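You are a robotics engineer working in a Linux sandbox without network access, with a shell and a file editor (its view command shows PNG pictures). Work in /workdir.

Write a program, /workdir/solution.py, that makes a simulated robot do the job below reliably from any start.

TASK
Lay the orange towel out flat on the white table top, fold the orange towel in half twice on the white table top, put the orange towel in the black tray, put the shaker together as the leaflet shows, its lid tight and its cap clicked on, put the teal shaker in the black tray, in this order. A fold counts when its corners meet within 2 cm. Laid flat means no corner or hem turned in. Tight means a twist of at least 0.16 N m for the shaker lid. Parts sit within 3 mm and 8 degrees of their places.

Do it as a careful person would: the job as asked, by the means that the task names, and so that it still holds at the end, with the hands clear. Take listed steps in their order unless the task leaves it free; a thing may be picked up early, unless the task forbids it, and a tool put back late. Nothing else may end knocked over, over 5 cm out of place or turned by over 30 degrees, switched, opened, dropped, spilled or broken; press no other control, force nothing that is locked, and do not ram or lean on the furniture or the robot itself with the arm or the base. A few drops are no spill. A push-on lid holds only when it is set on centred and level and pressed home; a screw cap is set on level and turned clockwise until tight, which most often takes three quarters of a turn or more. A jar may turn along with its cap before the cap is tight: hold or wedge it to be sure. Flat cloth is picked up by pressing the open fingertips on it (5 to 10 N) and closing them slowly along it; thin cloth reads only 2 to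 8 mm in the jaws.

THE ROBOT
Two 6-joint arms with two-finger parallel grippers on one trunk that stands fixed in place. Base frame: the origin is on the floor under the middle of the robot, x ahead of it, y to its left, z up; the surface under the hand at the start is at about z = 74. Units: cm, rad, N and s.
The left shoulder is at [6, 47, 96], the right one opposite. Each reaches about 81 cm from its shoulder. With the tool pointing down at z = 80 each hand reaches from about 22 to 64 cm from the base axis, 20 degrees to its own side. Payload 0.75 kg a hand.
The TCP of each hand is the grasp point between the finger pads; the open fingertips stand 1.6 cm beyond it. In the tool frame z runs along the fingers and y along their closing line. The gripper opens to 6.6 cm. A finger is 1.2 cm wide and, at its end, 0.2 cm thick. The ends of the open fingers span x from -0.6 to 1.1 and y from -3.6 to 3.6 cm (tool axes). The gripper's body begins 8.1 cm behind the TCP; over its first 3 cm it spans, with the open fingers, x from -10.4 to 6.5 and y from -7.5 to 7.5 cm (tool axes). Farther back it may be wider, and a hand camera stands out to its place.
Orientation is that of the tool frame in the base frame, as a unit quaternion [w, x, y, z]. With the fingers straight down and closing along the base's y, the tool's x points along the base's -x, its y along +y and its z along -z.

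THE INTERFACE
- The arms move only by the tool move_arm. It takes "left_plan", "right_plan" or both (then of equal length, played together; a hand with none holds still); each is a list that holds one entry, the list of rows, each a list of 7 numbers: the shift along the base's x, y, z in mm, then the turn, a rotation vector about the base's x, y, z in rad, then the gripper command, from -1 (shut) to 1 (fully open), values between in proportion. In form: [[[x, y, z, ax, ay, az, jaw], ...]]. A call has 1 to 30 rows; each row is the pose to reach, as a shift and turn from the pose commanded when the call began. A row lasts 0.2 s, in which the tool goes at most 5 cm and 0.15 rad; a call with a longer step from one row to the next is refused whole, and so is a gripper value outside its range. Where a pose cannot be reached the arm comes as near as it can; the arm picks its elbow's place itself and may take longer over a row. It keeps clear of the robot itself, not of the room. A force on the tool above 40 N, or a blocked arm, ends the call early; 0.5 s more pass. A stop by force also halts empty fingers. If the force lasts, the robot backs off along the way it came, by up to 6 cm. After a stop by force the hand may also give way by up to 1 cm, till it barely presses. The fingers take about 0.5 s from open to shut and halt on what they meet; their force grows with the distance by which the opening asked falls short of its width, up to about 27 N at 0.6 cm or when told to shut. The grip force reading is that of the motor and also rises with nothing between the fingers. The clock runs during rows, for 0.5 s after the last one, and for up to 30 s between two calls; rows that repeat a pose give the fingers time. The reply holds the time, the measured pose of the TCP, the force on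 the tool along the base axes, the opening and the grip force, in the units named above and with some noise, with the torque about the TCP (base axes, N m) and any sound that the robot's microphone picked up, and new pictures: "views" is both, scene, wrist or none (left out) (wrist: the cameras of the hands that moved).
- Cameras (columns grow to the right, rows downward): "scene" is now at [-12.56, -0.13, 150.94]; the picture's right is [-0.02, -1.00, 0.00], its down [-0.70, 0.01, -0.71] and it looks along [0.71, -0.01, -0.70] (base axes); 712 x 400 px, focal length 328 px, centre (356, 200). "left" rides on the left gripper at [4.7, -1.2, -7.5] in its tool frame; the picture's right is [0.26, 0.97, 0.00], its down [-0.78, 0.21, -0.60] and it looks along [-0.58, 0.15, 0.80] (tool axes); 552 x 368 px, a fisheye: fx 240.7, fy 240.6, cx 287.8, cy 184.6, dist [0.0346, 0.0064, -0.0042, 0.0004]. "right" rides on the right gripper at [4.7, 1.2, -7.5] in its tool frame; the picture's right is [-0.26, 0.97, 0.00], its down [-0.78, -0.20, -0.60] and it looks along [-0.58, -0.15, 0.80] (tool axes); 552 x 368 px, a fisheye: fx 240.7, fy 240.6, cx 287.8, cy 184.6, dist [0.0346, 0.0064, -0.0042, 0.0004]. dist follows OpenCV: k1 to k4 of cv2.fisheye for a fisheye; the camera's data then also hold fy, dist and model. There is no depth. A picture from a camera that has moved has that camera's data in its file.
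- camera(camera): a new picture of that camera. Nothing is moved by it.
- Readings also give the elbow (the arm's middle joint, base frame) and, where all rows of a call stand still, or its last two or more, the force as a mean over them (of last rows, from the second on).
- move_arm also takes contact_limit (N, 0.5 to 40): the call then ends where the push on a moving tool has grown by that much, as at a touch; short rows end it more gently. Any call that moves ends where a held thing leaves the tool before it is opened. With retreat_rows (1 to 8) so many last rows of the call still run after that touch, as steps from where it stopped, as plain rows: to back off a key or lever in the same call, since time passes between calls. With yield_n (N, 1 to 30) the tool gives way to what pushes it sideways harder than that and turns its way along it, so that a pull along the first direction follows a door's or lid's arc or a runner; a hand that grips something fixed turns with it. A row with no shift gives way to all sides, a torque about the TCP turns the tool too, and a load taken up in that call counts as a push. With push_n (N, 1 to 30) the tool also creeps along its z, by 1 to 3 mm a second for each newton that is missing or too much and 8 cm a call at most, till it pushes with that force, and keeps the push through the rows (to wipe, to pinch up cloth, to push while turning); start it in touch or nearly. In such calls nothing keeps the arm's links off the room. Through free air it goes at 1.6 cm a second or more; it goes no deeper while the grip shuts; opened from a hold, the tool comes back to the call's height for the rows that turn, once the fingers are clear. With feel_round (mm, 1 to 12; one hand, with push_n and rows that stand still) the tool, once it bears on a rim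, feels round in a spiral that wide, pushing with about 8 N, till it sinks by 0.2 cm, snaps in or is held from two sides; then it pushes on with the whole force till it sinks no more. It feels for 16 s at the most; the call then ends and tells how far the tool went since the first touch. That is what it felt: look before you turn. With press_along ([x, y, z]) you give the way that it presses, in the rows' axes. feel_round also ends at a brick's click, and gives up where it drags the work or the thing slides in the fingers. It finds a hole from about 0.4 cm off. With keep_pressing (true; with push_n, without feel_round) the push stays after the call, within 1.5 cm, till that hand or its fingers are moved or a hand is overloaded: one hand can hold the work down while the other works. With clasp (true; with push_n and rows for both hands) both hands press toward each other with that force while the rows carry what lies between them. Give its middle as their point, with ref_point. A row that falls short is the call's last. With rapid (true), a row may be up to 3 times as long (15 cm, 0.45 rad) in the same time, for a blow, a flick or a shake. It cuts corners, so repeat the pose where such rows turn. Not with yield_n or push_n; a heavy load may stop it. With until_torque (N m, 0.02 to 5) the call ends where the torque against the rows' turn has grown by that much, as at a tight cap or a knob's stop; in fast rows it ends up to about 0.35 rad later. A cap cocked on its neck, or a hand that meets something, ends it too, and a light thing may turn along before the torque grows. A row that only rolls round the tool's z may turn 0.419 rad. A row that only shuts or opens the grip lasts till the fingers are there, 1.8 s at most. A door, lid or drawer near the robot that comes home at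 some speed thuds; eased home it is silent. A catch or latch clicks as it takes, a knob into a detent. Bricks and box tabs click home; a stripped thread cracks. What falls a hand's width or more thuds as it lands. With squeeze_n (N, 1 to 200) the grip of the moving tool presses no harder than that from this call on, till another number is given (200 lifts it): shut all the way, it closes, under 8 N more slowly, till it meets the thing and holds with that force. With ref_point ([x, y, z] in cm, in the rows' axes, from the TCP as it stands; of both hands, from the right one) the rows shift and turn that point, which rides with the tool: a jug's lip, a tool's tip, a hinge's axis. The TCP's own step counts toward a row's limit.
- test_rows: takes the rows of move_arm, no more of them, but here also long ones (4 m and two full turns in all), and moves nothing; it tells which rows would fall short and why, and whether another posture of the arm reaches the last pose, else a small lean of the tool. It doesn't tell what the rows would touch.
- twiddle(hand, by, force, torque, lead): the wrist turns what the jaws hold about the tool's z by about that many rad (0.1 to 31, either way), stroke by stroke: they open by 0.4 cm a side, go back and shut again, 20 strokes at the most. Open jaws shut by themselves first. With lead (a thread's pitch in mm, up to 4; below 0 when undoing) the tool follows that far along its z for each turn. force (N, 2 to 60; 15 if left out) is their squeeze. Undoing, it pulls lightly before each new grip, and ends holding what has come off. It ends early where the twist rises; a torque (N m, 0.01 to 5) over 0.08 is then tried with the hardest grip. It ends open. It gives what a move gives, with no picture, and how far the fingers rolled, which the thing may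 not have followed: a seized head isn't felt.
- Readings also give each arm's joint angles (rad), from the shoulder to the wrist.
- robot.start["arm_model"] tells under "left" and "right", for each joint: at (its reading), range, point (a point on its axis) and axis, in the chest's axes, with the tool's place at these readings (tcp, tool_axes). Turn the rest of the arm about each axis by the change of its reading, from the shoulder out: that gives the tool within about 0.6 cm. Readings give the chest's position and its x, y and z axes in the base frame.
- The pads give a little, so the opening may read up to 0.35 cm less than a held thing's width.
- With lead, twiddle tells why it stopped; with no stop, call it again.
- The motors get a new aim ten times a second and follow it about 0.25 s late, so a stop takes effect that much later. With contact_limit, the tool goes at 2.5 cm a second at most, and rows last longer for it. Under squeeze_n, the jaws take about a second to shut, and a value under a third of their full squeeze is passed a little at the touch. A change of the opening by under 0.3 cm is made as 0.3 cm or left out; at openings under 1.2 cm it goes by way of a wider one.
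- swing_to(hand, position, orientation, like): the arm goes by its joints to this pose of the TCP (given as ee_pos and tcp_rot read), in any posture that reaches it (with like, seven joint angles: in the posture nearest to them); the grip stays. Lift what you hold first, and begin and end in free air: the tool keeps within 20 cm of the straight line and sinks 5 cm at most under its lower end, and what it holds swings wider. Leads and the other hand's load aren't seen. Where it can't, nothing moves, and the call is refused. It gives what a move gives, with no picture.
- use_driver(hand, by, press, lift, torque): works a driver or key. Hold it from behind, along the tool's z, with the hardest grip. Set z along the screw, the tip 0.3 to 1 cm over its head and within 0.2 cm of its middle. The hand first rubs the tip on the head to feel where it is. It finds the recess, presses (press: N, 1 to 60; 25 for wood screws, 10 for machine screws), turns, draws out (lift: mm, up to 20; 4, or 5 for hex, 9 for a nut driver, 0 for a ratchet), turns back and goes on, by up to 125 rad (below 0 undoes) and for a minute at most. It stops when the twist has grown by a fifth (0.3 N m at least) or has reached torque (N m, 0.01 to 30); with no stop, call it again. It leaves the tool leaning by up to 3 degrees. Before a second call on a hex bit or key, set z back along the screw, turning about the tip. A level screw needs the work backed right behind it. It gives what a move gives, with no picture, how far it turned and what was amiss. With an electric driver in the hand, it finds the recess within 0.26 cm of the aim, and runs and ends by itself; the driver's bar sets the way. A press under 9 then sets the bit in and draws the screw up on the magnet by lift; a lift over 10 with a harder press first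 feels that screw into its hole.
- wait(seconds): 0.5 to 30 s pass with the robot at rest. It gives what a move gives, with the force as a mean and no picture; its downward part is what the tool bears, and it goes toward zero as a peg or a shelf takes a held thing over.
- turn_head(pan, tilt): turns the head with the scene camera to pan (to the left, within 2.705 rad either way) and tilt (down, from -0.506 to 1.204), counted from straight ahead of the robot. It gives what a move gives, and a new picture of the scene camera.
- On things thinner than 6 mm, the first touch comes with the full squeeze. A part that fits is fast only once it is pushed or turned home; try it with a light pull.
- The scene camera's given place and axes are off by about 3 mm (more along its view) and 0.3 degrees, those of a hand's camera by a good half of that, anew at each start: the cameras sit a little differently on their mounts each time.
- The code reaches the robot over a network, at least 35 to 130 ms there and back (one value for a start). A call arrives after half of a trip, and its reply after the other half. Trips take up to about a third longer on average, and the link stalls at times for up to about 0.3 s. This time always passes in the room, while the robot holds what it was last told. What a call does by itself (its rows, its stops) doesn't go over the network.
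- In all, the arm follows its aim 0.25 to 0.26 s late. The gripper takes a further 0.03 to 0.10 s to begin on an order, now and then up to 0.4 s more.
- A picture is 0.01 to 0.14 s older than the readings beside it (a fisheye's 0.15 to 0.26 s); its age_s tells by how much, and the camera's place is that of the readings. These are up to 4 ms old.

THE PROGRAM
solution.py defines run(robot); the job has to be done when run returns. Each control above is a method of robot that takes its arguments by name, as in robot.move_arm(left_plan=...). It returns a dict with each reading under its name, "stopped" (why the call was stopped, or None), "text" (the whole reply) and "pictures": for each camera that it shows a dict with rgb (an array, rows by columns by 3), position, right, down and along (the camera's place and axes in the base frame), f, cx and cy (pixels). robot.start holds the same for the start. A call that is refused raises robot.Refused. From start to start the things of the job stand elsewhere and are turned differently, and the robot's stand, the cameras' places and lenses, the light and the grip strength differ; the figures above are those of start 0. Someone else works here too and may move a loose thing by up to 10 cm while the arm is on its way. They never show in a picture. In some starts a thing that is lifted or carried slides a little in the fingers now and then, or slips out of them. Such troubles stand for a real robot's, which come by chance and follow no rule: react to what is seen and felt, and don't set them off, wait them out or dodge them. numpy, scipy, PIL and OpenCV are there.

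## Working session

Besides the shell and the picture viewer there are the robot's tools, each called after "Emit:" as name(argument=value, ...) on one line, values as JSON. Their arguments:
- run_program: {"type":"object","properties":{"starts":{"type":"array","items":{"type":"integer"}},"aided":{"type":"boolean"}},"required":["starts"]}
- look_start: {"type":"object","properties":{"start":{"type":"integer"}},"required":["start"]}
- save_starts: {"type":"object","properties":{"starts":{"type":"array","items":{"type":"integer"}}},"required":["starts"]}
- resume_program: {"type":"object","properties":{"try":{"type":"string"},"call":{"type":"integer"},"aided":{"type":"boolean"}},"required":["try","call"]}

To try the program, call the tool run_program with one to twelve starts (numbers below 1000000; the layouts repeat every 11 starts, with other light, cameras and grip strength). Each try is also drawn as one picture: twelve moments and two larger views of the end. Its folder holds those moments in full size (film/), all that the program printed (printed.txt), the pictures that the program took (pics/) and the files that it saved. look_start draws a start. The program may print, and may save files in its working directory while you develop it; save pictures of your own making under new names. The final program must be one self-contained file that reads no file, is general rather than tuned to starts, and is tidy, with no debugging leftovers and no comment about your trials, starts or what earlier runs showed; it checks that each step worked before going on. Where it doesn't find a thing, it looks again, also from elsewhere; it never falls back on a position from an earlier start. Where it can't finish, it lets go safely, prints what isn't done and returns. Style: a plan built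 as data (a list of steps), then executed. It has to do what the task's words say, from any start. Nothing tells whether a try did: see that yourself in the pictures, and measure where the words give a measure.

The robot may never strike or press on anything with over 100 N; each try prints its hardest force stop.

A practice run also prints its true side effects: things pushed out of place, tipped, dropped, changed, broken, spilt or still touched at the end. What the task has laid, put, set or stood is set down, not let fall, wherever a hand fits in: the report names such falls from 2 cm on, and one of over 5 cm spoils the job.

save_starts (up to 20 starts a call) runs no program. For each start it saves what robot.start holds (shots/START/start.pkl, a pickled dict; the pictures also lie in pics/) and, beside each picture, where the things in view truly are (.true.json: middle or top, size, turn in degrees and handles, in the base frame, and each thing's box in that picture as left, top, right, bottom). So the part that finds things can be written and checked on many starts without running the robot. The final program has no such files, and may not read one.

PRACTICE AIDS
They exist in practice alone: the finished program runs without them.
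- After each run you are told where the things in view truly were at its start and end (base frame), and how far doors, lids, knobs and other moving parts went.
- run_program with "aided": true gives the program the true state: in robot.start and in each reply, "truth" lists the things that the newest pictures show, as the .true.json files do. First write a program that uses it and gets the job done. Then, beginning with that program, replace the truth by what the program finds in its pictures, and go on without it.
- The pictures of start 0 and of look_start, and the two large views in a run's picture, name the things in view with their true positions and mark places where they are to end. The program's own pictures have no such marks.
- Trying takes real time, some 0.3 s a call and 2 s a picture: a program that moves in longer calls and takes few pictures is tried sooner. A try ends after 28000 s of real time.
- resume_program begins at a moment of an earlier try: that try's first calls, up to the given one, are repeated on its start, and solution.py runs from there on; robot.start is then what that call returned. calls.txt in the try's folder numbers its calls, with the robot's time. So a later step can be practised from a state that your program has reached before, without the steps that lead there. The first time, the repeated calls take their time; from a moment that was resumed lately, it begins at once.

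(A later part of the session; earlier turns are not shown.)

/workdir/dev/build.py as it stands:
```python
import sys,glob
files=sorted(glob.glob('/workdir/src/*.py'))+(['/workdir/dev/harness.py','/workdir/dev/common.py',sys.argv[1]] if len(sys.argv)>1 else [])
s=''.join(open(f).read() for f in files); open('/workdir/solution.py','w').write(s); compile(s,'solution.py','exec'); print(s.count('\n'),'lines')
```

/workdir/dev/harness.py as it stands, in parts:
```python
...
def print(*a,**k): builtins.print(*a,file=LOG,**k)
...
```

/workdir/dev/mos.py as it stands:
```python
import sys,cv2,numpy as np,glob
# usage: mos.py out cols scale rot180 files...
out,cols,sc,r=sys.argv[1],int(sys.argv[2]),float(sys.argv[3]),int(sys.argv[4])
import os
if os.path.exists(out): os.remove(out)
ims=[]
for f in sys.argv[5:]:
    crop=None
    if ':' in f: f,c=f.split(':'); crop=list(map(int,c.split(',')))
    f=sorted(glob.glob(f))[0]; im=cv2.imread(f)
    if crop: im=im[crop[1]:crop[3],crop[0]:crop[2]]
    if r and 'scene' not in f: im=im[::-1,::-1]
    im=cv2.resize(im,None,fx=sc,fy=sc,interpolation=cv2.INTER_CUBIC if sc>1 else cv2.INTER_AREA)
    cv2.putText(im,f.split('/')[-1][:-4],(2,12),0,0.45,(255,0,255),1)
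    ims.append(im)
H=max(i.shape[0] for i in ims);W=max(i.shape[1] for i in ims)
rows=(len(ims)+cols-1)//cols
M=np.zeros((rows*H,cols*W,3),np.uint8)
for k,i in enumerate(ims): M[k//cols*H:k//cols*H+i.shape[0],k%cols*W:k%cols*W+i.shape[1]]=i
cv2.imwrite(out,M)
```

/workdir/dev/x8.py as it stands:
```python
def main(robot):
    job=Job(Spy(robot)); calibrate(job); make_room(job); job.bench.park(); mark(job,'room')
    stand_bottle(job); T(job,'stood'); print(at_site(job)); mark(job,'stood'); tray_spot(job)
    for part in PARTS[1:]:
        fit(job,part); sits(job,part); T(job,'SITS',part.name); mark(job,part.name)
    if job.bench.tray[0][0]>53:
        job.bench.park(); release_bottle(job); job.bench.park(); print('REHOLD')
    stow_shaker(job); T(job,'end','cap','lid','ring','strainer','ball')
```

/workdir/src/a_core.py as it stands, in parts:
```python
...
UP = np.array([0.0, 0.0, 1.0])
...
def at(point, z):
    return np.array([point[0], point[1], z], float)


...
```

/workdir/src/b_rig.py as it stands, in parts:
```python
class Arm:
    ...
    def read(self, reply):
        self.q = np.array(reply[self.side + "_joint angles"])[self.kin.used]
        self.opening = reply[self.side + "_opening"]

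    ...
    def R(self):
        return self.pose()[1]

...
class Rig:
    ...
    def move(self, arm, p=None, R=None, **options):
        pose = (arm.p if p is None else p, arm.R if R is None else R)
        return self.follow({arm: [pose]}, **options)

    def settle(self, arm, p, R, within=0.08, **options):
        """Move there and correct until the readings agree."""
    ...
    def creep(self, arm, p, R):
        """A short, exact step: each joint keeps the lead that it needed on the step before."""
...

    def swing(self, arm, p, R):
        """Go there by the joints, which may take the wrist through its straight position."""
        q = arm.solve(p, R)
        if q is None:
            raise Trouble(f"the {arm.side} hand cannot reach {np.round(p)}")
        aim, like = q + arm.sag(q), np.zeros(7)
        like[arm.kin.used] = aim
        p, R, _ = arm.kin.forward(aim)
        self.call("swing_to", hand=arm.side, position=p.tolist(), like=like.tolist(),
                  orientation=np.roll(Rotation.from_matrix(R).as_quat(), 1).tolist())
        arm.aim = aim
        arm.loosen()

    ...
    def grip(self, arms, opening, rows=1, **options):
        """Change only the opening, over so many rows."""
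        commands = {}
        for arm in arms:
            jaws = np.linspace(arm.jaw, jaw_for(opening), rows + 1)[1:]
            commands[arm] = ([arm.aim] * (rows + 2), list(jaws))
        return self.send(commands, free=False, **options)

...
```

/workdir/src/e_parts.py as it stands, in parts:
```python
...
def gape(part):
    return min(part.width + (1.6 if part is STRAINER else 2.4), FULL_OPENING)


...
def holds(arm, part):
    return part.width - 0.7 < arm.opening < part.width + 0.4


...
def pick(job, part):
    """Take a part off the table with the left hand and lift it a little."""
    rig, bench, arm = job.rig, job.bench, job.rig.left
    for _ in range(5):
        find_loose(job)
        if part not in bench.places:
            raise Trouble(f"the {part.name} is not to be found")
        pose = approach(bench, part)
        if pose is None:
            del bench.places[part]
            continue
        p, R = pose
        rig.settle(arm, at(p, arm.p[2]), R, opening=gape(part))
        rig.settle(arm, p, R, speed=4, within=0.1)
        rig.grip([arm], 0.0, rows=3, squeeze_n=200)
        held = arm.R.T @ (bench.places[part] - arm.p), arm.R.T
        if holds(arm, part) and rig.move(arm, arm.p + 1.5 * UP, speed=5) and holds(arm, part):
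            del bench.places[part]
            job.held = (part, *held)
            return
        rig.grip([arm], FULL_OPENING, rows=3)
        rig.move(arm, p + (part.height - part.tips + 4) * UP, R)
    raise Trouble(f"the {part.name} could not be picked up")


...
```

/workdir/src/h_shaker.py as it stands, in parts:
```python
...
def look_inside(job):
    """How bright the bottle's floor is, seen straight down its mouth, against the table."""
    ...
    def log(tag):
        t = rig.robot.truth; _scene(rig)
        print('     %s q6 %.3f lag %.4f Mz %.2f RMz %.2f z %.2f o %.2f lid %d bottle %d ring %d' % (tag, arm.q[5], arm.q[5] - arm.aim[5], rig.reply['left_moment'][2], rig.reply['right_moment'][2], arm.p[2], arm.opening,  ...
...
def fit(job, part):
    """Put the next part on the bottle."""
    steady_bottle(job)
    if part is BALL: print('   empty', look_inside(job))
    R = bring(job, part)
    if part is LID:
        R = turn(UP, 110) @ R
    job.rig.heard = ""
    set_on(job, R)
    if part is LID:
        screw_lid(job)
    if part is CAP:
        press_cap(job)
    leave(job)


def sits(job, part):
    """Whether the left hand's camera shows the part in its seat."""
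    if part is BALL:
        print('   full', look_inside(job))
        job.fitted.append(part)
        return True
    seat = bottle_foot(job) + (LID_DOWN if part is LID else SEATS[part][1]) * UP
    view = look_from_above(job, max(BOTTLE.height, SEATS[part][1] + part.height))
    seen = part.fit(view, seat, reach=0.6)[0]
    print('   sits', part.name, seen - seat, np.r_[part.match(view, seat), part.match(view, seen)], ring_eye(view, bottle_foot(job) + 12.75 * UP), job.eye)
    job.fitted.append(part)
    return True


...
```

```bash
cd /workdir && python3 - <<'E'
p='src/e_parts.py'; s=open(p).read()
s=s.replace('''        rig.settle(arm, at(p, arm.p[2]), R, opening=gape(part))
        rig.settle(arm, p, R, speed=4, within=0.1)
        rig.grip([arm], 0.0, rows=3, squeeze_n=200)
        held = arm.R.T @ (bench.places[part] - arm.p), arm.R.T
        if holds(arm, part) and rig.move(arm, arm.p + 1.5 * UP, speed=5) and holds(arm, part):
            del bench.places[part]
            job.held = (part, *held)
            return
''','''        rig.move(arm, at(p, arm.p[2]), R, opening=gape(part))
        if rig.sink(arm, p, R):
            rig.grip([arm], 0.0, rows=3, squeeze_n=200)
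            held = arm.R.T @ (bench.places[part] - arm.p), arm.R.T
            if holds(arm, part) and rig.move(arm, arm.p + 1.5 * UP, speed=5) and holds(arm, part):
                del bench.places[part]
                job.held = (part, *held)
                return
''')
open(p,'w').write(s)
p='src/b_rig.py'; s=open(p).read()
s=s.replace('''    def swing(self, arm, p, R):''','''    def sink(self, arm, p, R, lag=0.45):
        """Creep straight down to a pose; tell whether nothing held the hand up."""
        for z in np.linspace(arm.p[2], p[2], 2 + int(abs(arm.p[2] - p[2]) / 0.7))[1:]:
            if not self.creep(arm, at(p, z), R) or arm.p[2] > z + lag:
                return False
        return arm.p[2] < p[2] + 0.15 or self.creep(arm, p, R)

    def swing(self, arm, p, R):''')
open(p,'w').write(s)
p='src/h_shaker.py'; s=open(p).read()
s=s.replace("print('   empty', look_inside(job))","print('   empty %d' % (1000 * look_inside(job)))").replace("print('   full', look_inside(job))","print('   full %d' % (1000 * look_inside(job)))")
open(p,'w').write(s)
E
cat > dev/sl.sh <<'E'
#!/bin/sh
# compact shaker log: sl.sh NNN_startK [from-pattern]
grep -v "^==\|File\|~~\|\^\^\|Traceback\|   miss\|in hand\|right sees\|^>> entry\|^>> press\|^True" /workdir/runs/$1/log.txt | sed 's/np.float64//g; s/\(\.[0-9][0-9][0-9]\)[0-9]*/\1/g; s/ L \[.*//' | sed -n "/${2:-.}/,\$p" | cut -c1-170
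E
chmod +x dev/sl.sh; python3 dev/build.py dev/x8.py
```

```text
2219 lines
```

Emit:
run_program(starts=[5,7,8], aided=true)

```text
start 5: the program ran to its end; ended at 247 s after 130 calls; force stops 0; side effects: none; picture: runs/042_start5/film.png
truly, at the start (base frame, cm): orange towel middle [62.4, 12.7, 76.5], its own corners [[65.9, 21.6, 74.3], [59.9, 7.1, 74.3], [56.5, -2.1, 74.3], [67.2, 23.3, 74.3]], 24% lying open; white table top top [59.5, -9.0, 74.0], turned -90.0 degrees; black tray top [53.4, -43.9, 74.4], turned -83.0 degrees; teal shaker middle [46.9, 9.5, 81.5], turned -69.0 degrees; whisk ball middle [31.6, 16.2, 75.8], turned -83.0 degrees; yellow strainer middle [30.2, 26.7, 75.1], turned -68.0 degrees; carry ring middle [50.7, 18.9, 74.4], turned -14.0 degrees; shaker lid middle [55.1, 28.3, 76.3], turned 77.0 degrees; spout cap middle [41.3, 24.6, 74.8], turned 93.0 degrees; black tray middle [53.4, -43.9, 75.4], turned -83.0 degrees
truly, at the end (base frame, cm): orange towel middle [62.4, 12.7, 76.5], its own corners [[65.9, 21.6, 74.3], [59.9, 7.1, 74.3], [56.5, -2.1, 74.3], [67.2, 23.3, 74.3]], 24% lying open; white table top top [59.5, -9.0, 74.0], turned -90.0 degrees; black tray top [53.4, -43.9, 74.4], turned -83.0 degrees; teal shaker middle [46.8, 9.1, 81.5], turned -67.0 degrees; whisk ball middle [31.6, 16.2, 75.8], turned -83.0 degrees; yellow strainer middle [30.2, 26.7, 75.1], turned -68.0 degrees; carry ring middle [53.0, 21.7, 76.5], turned 36.0 degrees; shaker lid middle [55.1, 28.3, 76.3], turned 77.0 degrees; spout cap middle [41.3, 24.6, 74.8], turned 93.0 degrees; orange seal cup middle [41.5, 57.3, 74.6], turned -90.0 degrees; orange seal cup middle [41.5, 51.8, 74.6], turned -90.0 degrees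; blue tap lever middle [42.7, 44.7, 74.8], turned -90.0 degrees; folded blue t-shirt middle [44.5, -72.7, 79.2], turned -90.0 degrees; coil spring middle [46.5, 51.7, 74.7], turned -90.0 degrees; folded blue t-shirt middle [44.5, -73.2, 77.1], turned -89.0 degrees; folded blue t-shirt middle [44.5, -72.7, 75.0], turned -91.0 degrees
<run_path>.Trouble: the ring is not to be found

start 7: the program ran to its end; ended at 788 s after 501 calls; force stops 0; side effects: none; picture: runs/042_start7/film.png
truly, at the start (base frame, cm): orange towel middle [62.5, 12.7, 76.5], its own corners [[65.9, 21.6, 74.3], [59.9, 7.1, 74.3], [56.5, -2.1, 74.3], [67.2, 23.5, 74.3]], 24% lying open; white table top top [59.5, -9.0, 74.0], turned -90.0 degrees; black tray top [46.1, -43.7, 74.4], turned -97.0 degrees; teal shaker middle [37.5, 13.1, 81.5], turned -81.0 degrees; whisk ball middle [29.5, 18.0, 75.8], turned -103.0 degrees; yellow strainer middle [36.9, 27.5, 75.1], turned -66.0 degrees; carry ring middle [50.6, 32.4, 74.4], turned -37.0 degrees; shaker lid middle [65.0, 31.1, 76.3], turned 123.0 degrees; spout cap middle [53.6, 18.7, 74.8], turned 100.0 degrees; blue tap lever middle [42.7, 44.7, 74.8], turned -90.0 degrees
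truly, at the end (base frame, cm): orange towel middle [62.1, 12.4, 76.4], its own corners [[62.9, 23.2, 74.3], [59.9, 7.1, 74.3], [56.5, -2.1, 74.3], [67.2, 23.6, 74.3]], 24% lying open; white table top top [59.5, -9.0, 74.0], turned -90.0 degrees; black tray top [46.1, -43.7, 74.4], turned -97.0 degrees; teal shaker middle [65.3, -14.5, 81.5], turned -76.0 degrees; carry ring middle [65.8, -15.6, 87.2], turned -66.0 degrees; shaker lid middle [65.3, -14.5, 90.0], turned 22.0 degrees; spout cap middle [65.3, -14.5, 91.9], turned 69.0 degrees; orange seal cup middle [41.5, 57.3, 74.6], turned -90.0 degrees; orange seal cup middle [41.5, 51.8, 74.6], turned -90.0 degrees; blue tap lever middle [42.7, 44.7, 74.8], turned -90.0 degrees; folded blue t-shirt middle [44.5, -72.7, 79.2], turned -90.0 degrees; folded blue t-shirt middle [44.5, -73.2, 77.1], turned -89.0 degrees; black tray middle [46.1, -43.7, 75.4], turned -97.0 degrees; screw bonnet middle [52.5, 57.8, 74.8], turned 90.0 degrees; folded blue t-shirt middle [44.5, -72.7, 75.0], turned -91.0 degrees; screw bonnet middle [52.5, 50.8, 74.8], turned 90.0 degrees

start 8: the program ran to its end; ended at 944 s after 567 calls; force stops 0; side effects: none; picture: runs/042_start8/film.png
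truly, at the start (base frame, cm): orange towel middle [62.3, 12.7, 76.5], its own corners [[65.9, 21.6, 74.3], [59.9, 7.1, 74.3], [56.4, -2.1, 74.3], [67.7, 22.7, 74.3]], 23% lying open; white table top top [59.5, -9.0, 74.0], turned -90.0 degrees; black tray top [46.0, -38.6, 74.4], turned -83.0 degrees; teal shaker middle [50.2, 12.2, 81.5], turned -94.0 degrees; whisk ball middle [33.1, 11.9, 75.8], turned -61.0 degrees; yellow strainer middle [34.8, 28.4, 75.1], turned -75.0 degrees; carry ring middle [45.8, 30.5, 74.4], turned -28.0 degrees; shaker lid middle [57.3, 29.5, 76.3], turned 76.0 degrees; spout cap middle [46.1, 18.9, 74.8], turned 68.0 degrees; tap body middle [51.8, 90.8, 77.2], turned -90.0 degrees; valve stem middle [43.0, 96.7, 78.1], turned -90.0 degrees; orange seal cup middle [41.5, 57.3, 74.6], turned -90.0 degrees; coil spring middle [46.5, 57.2, 74.7], turned -90.0 degrees; tap body middle [51.8, 98.8, 77.2], turned -90.0 degrees; screw bonnet middle [52.5, 57.8, 74.8], turned 90.0 degrees; valve stem middle [43.0, 101.2, 78.1], turned -90.0 degrees
truly, at the end (base frame, cm): orange towel middle [62.3, 12.7, 76.5], its own corners [[65.9, 21.6, 74.3], [59.9, 7.1, 74.3], [56.4, -2.1, 74.3], [67.7, 22.7, 74.3]], 23% lying open; white table top top [59.5, -9.0, 74.0], turned -90.0 degrees; black tray top [46.0, -38.6, 74.4], turned -83.0 degrees; teal shaker middle [59.4, -6.8, 81.5], turned -66.0 degrees; carry ring middle [60.1, -7.8, 87.2], turned -58.0 degrees; shaker lid middle [59.4, -6.8, 90.0], turned -44.0 degrees; spout cap middle [59.4, -6.8, 91.9], turned -56.0 degrees; orange seal cup middle [41.5, 57.3, 74.6], turned -90.0 degrees; blue tap lever middle [42.7, 44.7, 74.8], turned -90.0 degrees; folded blue t-shirt middle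 [44.5, -72.7, 79.2], turned -90.0 degrees; folded blue t-shirt middle [44.5, -73.2, 77.1], turned -89.0 degrees; folded blue t-shirt middle [44.5, -72.7, 75.0], turned -91.0 degrees; black tray middle [46.0, -38.6, 75.4], turned -83.0 degrees; screw bonnet middle [52.5, 57.8, 74.8], turned 90.0 degrees; screw bonnet middle [52.5, 50.8, 74.8], turned 90.0 degrees; white tap lever middle [51.7, 44.7, 74.8], turned -90.0 degrees
```

```bash
cd /workdir; for s in 5 7 8; do echo "=== $s: entries $(grep '^>> entry' runs/042_start$s/log.txt | awk '{print $10,$11}' | grep -o 'ball\|ring\|strainer\|lid\|cap' | tr '\n' ' ')"; grep "empty\|full" runs/042_start$s/log.txt; dev/sl.sh 042_start$s "SITS.*strainer"; done
```

```text
=== 5: entries 
=== 7: entries ball ring strainer lid cap 
   empty 26
   full 61
>> SITS c294 shaker [36.4  4.4] z74.0 y-54 t0 | strainer [36.5  4.3] z88.2 y-87 t0
>> seat c344 shaker [36.4  4.4] z74.0 y-54 t0 | lid [36.4  4.4] z88.4 y-137 t0
     short 0.066
     begin q6 1.848 lag 0.000 Mz 0.05 RMz 0.06 z 93.61 o 2.04 lid -137 bottle -54 ring -51 [88.4, 93.1] 0
     turn q6 1.258 lag 0.010 Mz 0.12 RMz -0.05 z 93.55 o 2.04 lid -170 bottle -54 ring -51 [88.3, 93.0] 0
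     turn q6 0.654 lag 0.006 Mz 0.11 RMz -0.03 z 93.49 o 2.04 lid 155 bottle -55 ring -52 [88.3, 93.0] 0
     turn q6 0.054 lag 0.006 Mz 0.14 RMz -0.10 z 93.49 o 2.04 lid 121 bottle -55 ring -52 [88.2, 93.0] 1
     turn q6 -0.543 lag 0.009 Mz 0.12 RMz 0.00 z 93.44 o 2.04 lid 87 bottle -54 ring -51 [88.2, 93.0] 1
     turn q6 -1.147 lag 0.005 Mz 0.08 RMz -0.08 z 93.38 o 2.04 lid 52 bottle -54 ring -51 [88.1, 92.9] 1
     turn q6 -1.740 lag 0.012 Mz 0.11 RMz -0.05 z 93.39 o 2.04 lid 18 bottle -54 ring -51 [88.1, 92.9] 1
     turn q6 -2.344 lag 0.008 Mz 0.12 RMz -0.09 z 93.29 o 2.04 lid -16 bottle -54 ring -51 [88.0, 92.8] 1
     begin q6 2.300 lag 0.000 Mz 0.01 RMz -0.09 z 93.40 o 2.04 lid -16 bottle -54 ring -52 [88.0, 92.7] 0
     turn q6 1.707 lag 0.007 Mz 0.10 RMz -0.10 z 93.34 o 2.04 lid -50 bottle -54 ring -52 [88.0, 92.7] 0
     turn q6 1.115 lag 0.015 Mz 0.15 RMz -0.05 z 93.23 o 2.04 lid -84 bottle -54 ring -52 [87.9, 92.6] 0
     turn q6 0.511 lag 0.011 Mz 0.07 RMz -0.10 z 93.23 o 2.04 lid -119 bottle -54 ring -51 [87.9, 92.6] 0
     turn q6 -0.094 lag 0.006 Mz 0.10 RMz -0.03 z 93.23 o 2.04 lid -154 bottle -54 ring -51 [87.8, 92.6] 0
     turn q6 -0.691 lag 0.009 Mz 0.13 RMz -0.02 z 93.18 o 2.04 lid 172 bottle -54 ring -51 [87.8, 92.5] 0
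     turn q6 -1.293 lag 0.007 Mz 0.13 RMz -0.10 z 93.12 o 2.04 lid 137 bottle -54 ring -51 [87.8, 92.5] 0
     turn q6 -1.890 lag 0.010 Mz 0.06 RMz -0.05 z 93.12 o 2.04 lid 103 bottle -54 ring -51 [87.7, 92.4] 0
     turn q6 -2.496 lag 0.004 Mz 0.12 RMz -0.11 z 93.02 o 2.04 lid 69 bottle -54 ring -51 [87.7, 92.4] 0
     begin q6 2.300 lag 0.000 Mz 0.10 RMz -0.09 z 93.12 o 2.04 lid 69 bottle -54 ring -51 [87.6, 92.4] 0
   [391] move_arm STOPPED: stopped in row 8 (left hand): the torque grew by the amount asked; the commanded pose is now the measured one
     turn q6 1.976 lag 0.000 Mz -0.37 RMz 0.30 z 93.09 o 2.04 lid 51 bottle -54 ring -51 [87.6, 92.3] 0
       more q6 1.977 lag 0.031 Mz 0.14 RMz -0.05 z 93.09 o 2.04 lid 51 bottle -54 ring -51 [87.6, 92.3] 0
       more q6 1.950 lag 0.034 Mz 0.36 RMz -0.21 z 93.09 o 2.04 lid 51 bottle -54 ring -51 [87.6, 92.3] 0
       more q6 1.920 lag 0.034 Mz 0.40 RMz -0.24 z 93.09 o 2.04 lid 50 bottle -54 ring -51 [87.6, 92.3] 0
       more q6 1.890 lag 0.034 Mz 0.40 RMz -0.31 z 93.09 o 2.04 lid 49 bottle -54 ring -51 [87.6, 92.3] 0
       more q6 1.861 lag 0.035 Mz 0.41 RMz -0.29 z 93.09 o 2.04 lid 47 bottle -54 ring -51 [87.6, 92.3] 0
       more q6 1.831 lag 0.035 Mz 0.38 RMz -0.27 z 93.09 o 2.04 lid 46 bottle -54 ring -51 [87.6, 92.3] 0
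       more q6 1.803 lag 0.037 Mz 0.41 RMz -0.30 z 93.09 o 2.04 lid 44 bottle -54 ring -51 [87.6, 92.3] 0
       more q6 1.775 lag 0.039 Mz 0.42 RMz -0.29 z 93.09 o 2.04 lid 44 bottle -54 ring -51 [87.6, 92.3] 0
       more q6 1.744 lag 0.038 Mz 0.45 RMz -0.31 z 93.09 o 2.03 lid 44 bottle -54 ring -51 [87.6, 92.3] 0
       more q6 1.712 lag 0.036 Mz 0.39 RMz -0.32 z 93.09 o 2.03 lid 44 bottle -54 ring -51 [87.6, 92.3] 0
       more q6 1.682 lag 0.036 Mz 0.38 RMz -0.26 z 93.09 o 2.04 lid 44 bottle -54 ring -51 [87.6, 92.3] 0
       more q6 1.653 lag 0.037 Mz 0.38 RMz -0.27 z 93.09 o 2.04 lid 44 bottle -54 ring -51 [87.6, 92.3] 0
       more q6 1.620 lag 0.034 Mz 0.30 RMz -0.17 z 93.09 o 2.05 lid 44 bottle -54 ring -51 [87.6, 92.3] 0
       more q6 1.592 lag 0.036 Mz 0.31 RMz -0.23 z 93.09 o 2.03 lid 44 bottle -54 ring -51 [87.6, 92.3] 0
     relaxed q6 1.602 lag 0.010 Mz -0.25 RMz 0.10 z 93.09 o 2.03 lid 44 bottle -54 ring -51 [87.6, 92.3] 0
   sits lid [-0.11 -0.04  0.  ] [0.84 0.99 0.85 0.99] -51.0 -55.567
>> SITS c428 shaker [36.4  4.3] z74.0 y-54 t0 | lid [36.4  4.3] z87.6 y44 t0
   top lid [36.09  4.54 87.9 ] ((0.859), (0.998))
>> seat c464 shaker [36.3  4.4] z74.0 y-54 t0 | cap [36.2  4.3] z91.2 y91 t0
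     short -0.133
   [471] move_arm: heard: snap
   sits cap [0.08 0.08 0.  ] [0.85 0.98 0.86 1.  ] -48.0 -55.567
>> SITS c478 shaker [36.2  4.4] z74.0 y-53 t0 | cap [36.1  4.5] z91.1 y91 t0
>> regrip c485 shaker [36.2  4.4] z74.0 y-52 t0
   tray (array([ 49.17, -35.16,  74.  ]), 85.279, 74.267, 41.809) spot [ 64.92 -13.41  74.  ] 5.997
>> over c489 shaker [ 64.8 -14. ] z80.6 y-82 t0
>> down c493 shaker [ 65.  -14.1] z74.5 y-82 t1
   stands [ 0.62 -0.47  0.  ] ((0.931), (0.673))
>> end c501 shaker [ 65.3 -14.5] z74.0 y-76 t0 | ball [ 65.  -14.2] z81.0 y-148 t0 | ring [ 65.31 -14.5 ] z86.8 y-66 t0 | strainer [ 64.8 -14. ] z94.8 y-115 t0 | lid [ 65
=== 8: entries ball ring ring strainer strainer lid cap 
   empty 40
   full 68
>> SITS c350 shaker [36.3  8.8] z74.0 y-49 t0 | strainer [36.3  8.8] z88.2 y-95 t0
>> seat c388 shaker [36.2  8.9] z74.0 y-49 t0 | lid [36.1  8.9] z88.4 y153 t0
     short 0.025
     begin q6 2.004 lag 0.000 Mz -0.06 RMz 0.01 z 93.59 o 2.04 lid 153 bottle -49 ring -48 [88.4, 93.1] 0
     turn q6 1.415 lag 0.011 Mz 0.13 RMz 0.04 z 93.59 o 2.04 lid 120 bottle -49 ring -48 [88.3, 93.0] 0
     turn q6 0.815 lag 0.011 Mz 0.12 RMz 0.01 z 93.60 o 2.04 lid 85 bottle -49 ring -48 [88.3, 93.0] 0
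     turn q6 0.204 lag 0.000 Mz 0.09 RMz 0.01 z 93.49 o 2.00 lid 51 bottle -49 ring -48 [88.3, 93.0] 0
     turn q6 -0.394 lag 0.002 Mz 0.12 RMz -0.01 z 93.53 o 2.04 lid 16 bottle -49 ring -48 [88.2, 93.0] 0
     turn q6 -0.988 lag 0.008 Mz 0.12 RMz -0.03 z 93.52 o 2.04 lid -18 bottle -49 ring -48 [88.2, 92.9] 0
     turn q6 -1.585 lag 0.011 Mz 0.12 RMz 0.01 z 93.48 o 2.04 lid -52 bottle -49 ring -48 [88.2, 92.9] 0
     turn q6 -2.182 lag 0.014 Mz 0.15 RMz -0.04 z 93.48 o 2.04 lid -86 bottle -49 ring -48 [88.2, 92.9] 0
     turn q6 -2.789 lag 0.007 Mz 0.14 RMz -0.08 z 93.48 o 2.04 lid -121 bottle -49 ring -48 [88.1, 92.9] 0
     begin q6 2.300 lag 0.000 Mz 0.02 RMz -0.04 z 93.77 o 2.04 lid -121 bottle -49 ring -48 [88.0, 92.7] 0
     turn q6 1.703 lag 0.003 Mz 0.13 RMz -0.10 z 93.74 o 2.04 lid -155 bottle -49 ring -49 [87.9, 92.7] 1
     turn q6 1.105 lag 0.005 Mz 0.10 RMz -0.10 z 93.64 o 2.04 lid 171 bottle -49 ring -48 [87.9, 92.7] 1
     turn q6 0.501 lag 0.001 Mz 0.13 RMz -0.05 z 93.68 o 2.04 lid 137 bottle -49 ring -48 [87.9, 92.7] 1
     turn q6 -0.096 lag 0.004 Mz 0.14 RMz -0.05 z 93.65 o 2.04 lid 103 bottle -49 ring -48 [87.8, 92.6] 1
     turn q6 -0.696 lag 0.004 Mz 0.08 RMz 0.02 z 93.60 o 2.04 lid 68 bottle -49 ring -48 [87.8, 92.6] 1
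     turn q6 -1.292 lag 0.008 Mz 0.12 RMz 0.02 z 93.55 o 2.04 lid 35 bottle -49 ring -48 [87.8, 92.5] 1
     turn q6 -1.887 lag 0.013 Mz 0.15 RMz -0.08 z 93.51 o 2.04 lid 1 bottle -49 ring -48 [87.7, 92.5] 1
     turn q6 -2.480 lag 0.020 Mz 0.46 RMz -0.38 z 93.50 o 2.04 lid -27 bottle -49 ring -48 [87.7, 92.4] 0
     begin q6 2.302 lag 0.000 Mz 0.02 RMz -0.08 z 93.95 o 0.00 lid -27 bottle -49 ring -49 [87.6, 92.4] 1
     turn q6 1.710 lag 0.008 Mz 0.12 RMz -0.05 z 93.95 o 0.00 lid -27 bottle -49 ring -49 [87.6, 92.4] 0
     turn q6 1.107 lag 0.005 Mz 0.08 RMz -0.03 z 94.01 o 0.00 lid -27 bottle -49 ring -49 [87.6, 92.4] 0
     turn q6 0.503 lag 0.001 Mz 0.07 RMz -0.05 z 94.13 o 0.00 lid -27 bottle -49 ring -49 [87.6, 92.4] 0
     turn q6 -0.096 lag 0.002 Mz 0.09 RMz 0.00 z 94.19 o 0.00 lid -27 bottle -49 ring -49 [87.6, 92.4] 0
     turn q6 -0.696 lag 0.002 Mz 0.09 RMz -0.02 z 94.18 o 0.00 lid -27 bottle -49 ring -49 [87.6, 92.4] 0
     turn q6 -1.288 lag 0.010 Mz 0.08 RMz -0.02 z 94.14 o 0.00 lid -27 bottle -49 ring -49 [87.6, 92.4] 0
     turn q6 -1.890 lag 0.008 Mz 0.09 RMz 0.00 z 94.14 o 0.00 lid -27 bottle -49 ring -49 [87.6, 92.4] 0
     turn q6 -2.491 lag 0.007 Mz 0.07 RMz -0.03 z 94.10 o 0.00 lid -27 bottle -49 ring -49 [87.6, 92.4] 0
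     begin q6 2.299 lag 0.000 Mz -0.01 RMz -0.04 z 94.36 o 0.00 lid -27 bottle -49 ring -48 [87.6, 92.4] 0
     turn q6 1.700 lag 0.001 Mz 0.06 RMz -0.01 z 94.39 o 0.00 lid -27 bottle -49 ring -48 [87.6, 92.3] 0
     turn q6 1.101 lag 0.002 Mz 0.03 RMz -0.02 z 94.39 o 0.00 lid -27 bottle -49 ring -48 [87.6, 92.3] 0
     turn q6 0.504 lag 0.005 Mz 0.07 RMz -0.03 z 94.51 o 0.00 lid -27 bottle -49 ring -48 [87.6, 92.3] 0
     turn q6 -0.101 lag 0.000 Mz 0.07 RMz -0.03 z 94.62 o 0.00 lid -27 bottle -49 ring -48 [87.6, 92.3] 0
     turn q6 -0.696 lag 0.005 Mz 0.11 RMz 0.00 z 94.61 o 0.00 lid -27 bottle -49 ring -48 [87.6, 92.3] 0
     turn q6 -1.297 lag 0.004 Mz 0.06 RMz 0.02 z 94.62 o 0.00 lid -27 bottle -49 ring -48 [87.6, 92.3] 0
     turn q6 -1.897 lag 0.004 Mz 0.08 RMz -0.05 z 94.62 o 0.00 lid -27 bottle -49 ring -48 [87.6, 92.3] 0
     turn q6 -2.494 lag 0.007 Mz 0.06 RMz 0.01 z 94.53 o 0.00 lid -27 bottle -49 ring -48 [87.6, 92.3] 0
   sits lid [ 0.11 -0.11  0.  ] [0.83 0.98 0.85 0.98] -48.0 -49.711
>> SITS c486 shaker [36.2  8.8] z74.0 y-49 t0 | lid [36.2  8.8] z87.6 y-27 t0
   top lid [35.96  8.75 87.9 ] ((0.838), (0.967))
>> seat c527 shaker [36.2  8.8] z74.0 y-49 t0 | cap [36.2  8.8] z91.2 y-39 t1
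     short -0.136
   [536] move_arm: heard: snap
   sits cap [-0.04  0.15  0.  ] [0.82 0.99 0.87 1.  ] -48.0 -49.711
>> SITS c543 shaker [36.1  8.9] z74.0 y-49 t0 | cap [36.1  8.8] z91.1 y-39 t0
>> regrip c552 shaker [36.3  8.9] z74.0 y-46 t0
   tray (array([ 46.1 , -28.26,  74.  ]), 87.954, 78.967, 37.957) spot [58.85 -6.51 74.  ] 6.013
>> over c555 shaker [59.  -6.6] z80.2 y-70 t0
>> down c559 shaker [59.2 -6.6] z74.3 y-70 t0
   stands [ 0.56 -0.06  0.  ] ((0.943), (0.673))
>> end c567 shaker [59.4 -6.8] z74.0 y-66 t0 | ball [59.  -6.5] z80.6 y-96 t0 | ring [59.46 -6.78] z86.8 y-58 t0 | strainer [59.  -6.6] z94.4 y-116 t0 | lid [59.4 -6.8] z
```

```bash
cd /workdir; cat runs/042_start5/log.txt | grep -v "File\|~~\|\^\^" | head; awk '$1>=68 && $1<=112' runs/042_start5/trace.txt | cut -c1-95 | sed 's/move_arm//'; ls runs/042_start5/v | grep png | tr '\n' ' '; python3 dev/mos.py tmp/m.png 3 0.75 1 $(ls runs/042_start5/v/*left*.png | head -6)
```

```text
Traceback (most recent call last):
<run_path>.Trouble: the ring is not to be found

68  t150.6 l tips [49.19 19.33 75.  ] z [ 0.22 -0.14 -0.97] o 6.56 F [-7.2, 4.1, 2.3] r
69  t152.0 l tips [49.22 19.21 74.73] z [ 0.21 -0.14 -0.97] o 6.60 F [-13.3, 7.2, 10.3]
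70  t153.7 l tips [49.18 19.23 74.63] z [ 0.21 -0.14 -0.97] o 6.60 F [-12.8, 8.1, 10.7]
71  t155.1 l tips [49.4  19.16 79.02] z [ 0.22 -0.14 -0.96] o 6.56 F [2.0, -1.2, -5.1] 
72  t157.5 l tips [49.43 19.22 95.59] z [ 0.23 -0.14 -0.96] o 6.56 F [-0.7, 0.4, -4.5] 
73  t160.3 l tips [49.23 19.29 78.66] z [ 0.34 -0.22 -0.92] o 6.56 F [1.9, -0.1, 2.3] r
75  t162.1 l tips [49.11 19.23 75.62] z [ 0.22 -0.14 -0.96] o 6.56 F [-8.6, 3.9, 2.4] r
76  t163.1 l tips [49.13 19.24 75.61] z [ 0.22 -0.14 -0.97] o 6.56 F [-7.3, 3.9, 0.9] r
77  t164.1 l tips [49.29 19.5  75.73] z [ 0.21 -0.14 -0.97] o 6.56 F [0.1, -0.6, -4.3] 
78  t165.1 l tips [49.44 19.4  75.91] z [ 0.22 -0.14 -0.97] o 6.56 F [7.2, -4.2, -4.0] 
80  t166.3 l tips [49.24 19.61 75.73] z [ 0.21 -0.14 -0.97] o 6.56 F [6.6, -3.9, -3.7] 
81  t167.8 l tips [49.29 19.27 75.31] z [ 0.22 -0.14 -0.97] o 6.56 F [-4.6, 4.1, 2.4] r
82  t169.2 l tips [49.27 19.21 74.83] z [ 0.22 -0.14 -0.97] o 6.56 F [-7.9, 4.8, 2.6] r
83  t170.6 l tips [49.37 19.17 74.67] z [ 0.22 -0.14 -0.96] o 6.53 F [-7.5, 3.0, 10.8] 
84  t171.8 l tips [49.37 19.17 74.67] z [ 0.22 -0.14 -0.96] o 6.56 F [-3.4, 1.4, 13.5] 
85  t174.0 l tips [49.72 20.04 74.24] z [ 0.22 -0.13 -0.97] o 0.31 F [-2.7, 2.9, 8.7] r
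86  t176.2 l tips [49.4  18.17 74.78] z [ 0.24 -0.16 -0.96] o 6.49 F [-0.4, -4.3, 7.1] 
87  t177.7 l tips [49.09 19.24 78.9 ] z [ 0.22 -0.14 -0.97] o 6.60 F [-0.9, -0.3, -6.3]
88  t180.1 l tips [49.12 19.35 95.56] z [ 0.22 -0.14 -0.97] o 6.60 F [-0.2, -0.9, -4.9]
89  t182.9 l tips [49.39 19.37 78.54] z [ 0.3  -0.19 -0.93] o 6.60 F [1.0, 0.2, 2.9] r 
91  t185.7 l tips [49.47 19.38 95.53] z [ 0.31 -0.2  -0.93] o 6.60 F [-0.6, 0.0, -5.3] 
92  t188.1 l tips [49.45 17.27 78.73] z [ 0.37 -0.25 -0.9 ] o 6.60 F [1.1, -1.0, 3.1] r
94  t189.8 l tips [49.79 16.97 76.06] z [ 0.38 -0.26 -0.89] o 6.58 F [-0.4, 1.4, 6.6] r
95  t190.9 l tips [49.77 17.06 76.03] z [ 0.38 -0.26 -0.89] o 6.58 F [0.5, 0.5, 7.6] r 
96  t191.9 l tips [49.77 17.24 75.95] z [ 0.38 -0.26 -0.89] o 6.58 F [1.1, -1.9, 9.2] r
97  t192.9 l tips [49.33 17.61 75.28] z [ 0.36 -0.25 -0.9 ] o 6.60 F [-1.8, 1.6, 6.8] r
99  t196.1 l tips [48.67 17.79 94.99] z [ 0.35 -0.24 -0.9 ] o 6.60 F [-0.1, 0.2, -4.8] 
100  t199.8 l tips [ 24.52  54.6  102.86] z [ 0.02 -0.   -1.  ] o 6.60 F [-1.6, -1.1, -
101  t202.8 l tips [ 32.77  30.09 100.65] z [ 0.01 -0.   -1.  ] o 6.60 F [-5.2, 5.3, -3
103  t205.2 l tips [47.97 23.52 97.47] z [ 0.23 -0.2  -0.95] o 6.60 F [-8.4, 3.2, -2.0]
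105  t208.3 l tips [42.45 11.42 98.47] z [ 0.35 -0.35 -0.87] o 6.60 F [0.4, 0.5, 2.3] r
107  t211.9 l tips [29.64 20.29 96.23] z [-0.05  0.26 -0.97] o 6.60 F [1.8, -1.1, 1.9] 
109  t215.2 l tips [ 24.77  54.96 102.04] z [-0.01 -0.   -1.  ] o 6.60 F [-4.1, -3.0, -
111  t218.7 l tips [ 32.7   30.14 100.41] z [ 0. -0. -1.] o 6.60 F [-5.3, 5.0, -3.6] r 
001_left_c62.png 002_left_c66.png 003_left_c74.png 004_left_c79.png 005_left_c90.png 006_left_c93.png 007_left_c98.png 008_scene_c110.png 009_scene_c120.png 010_scene_c130.png 
```

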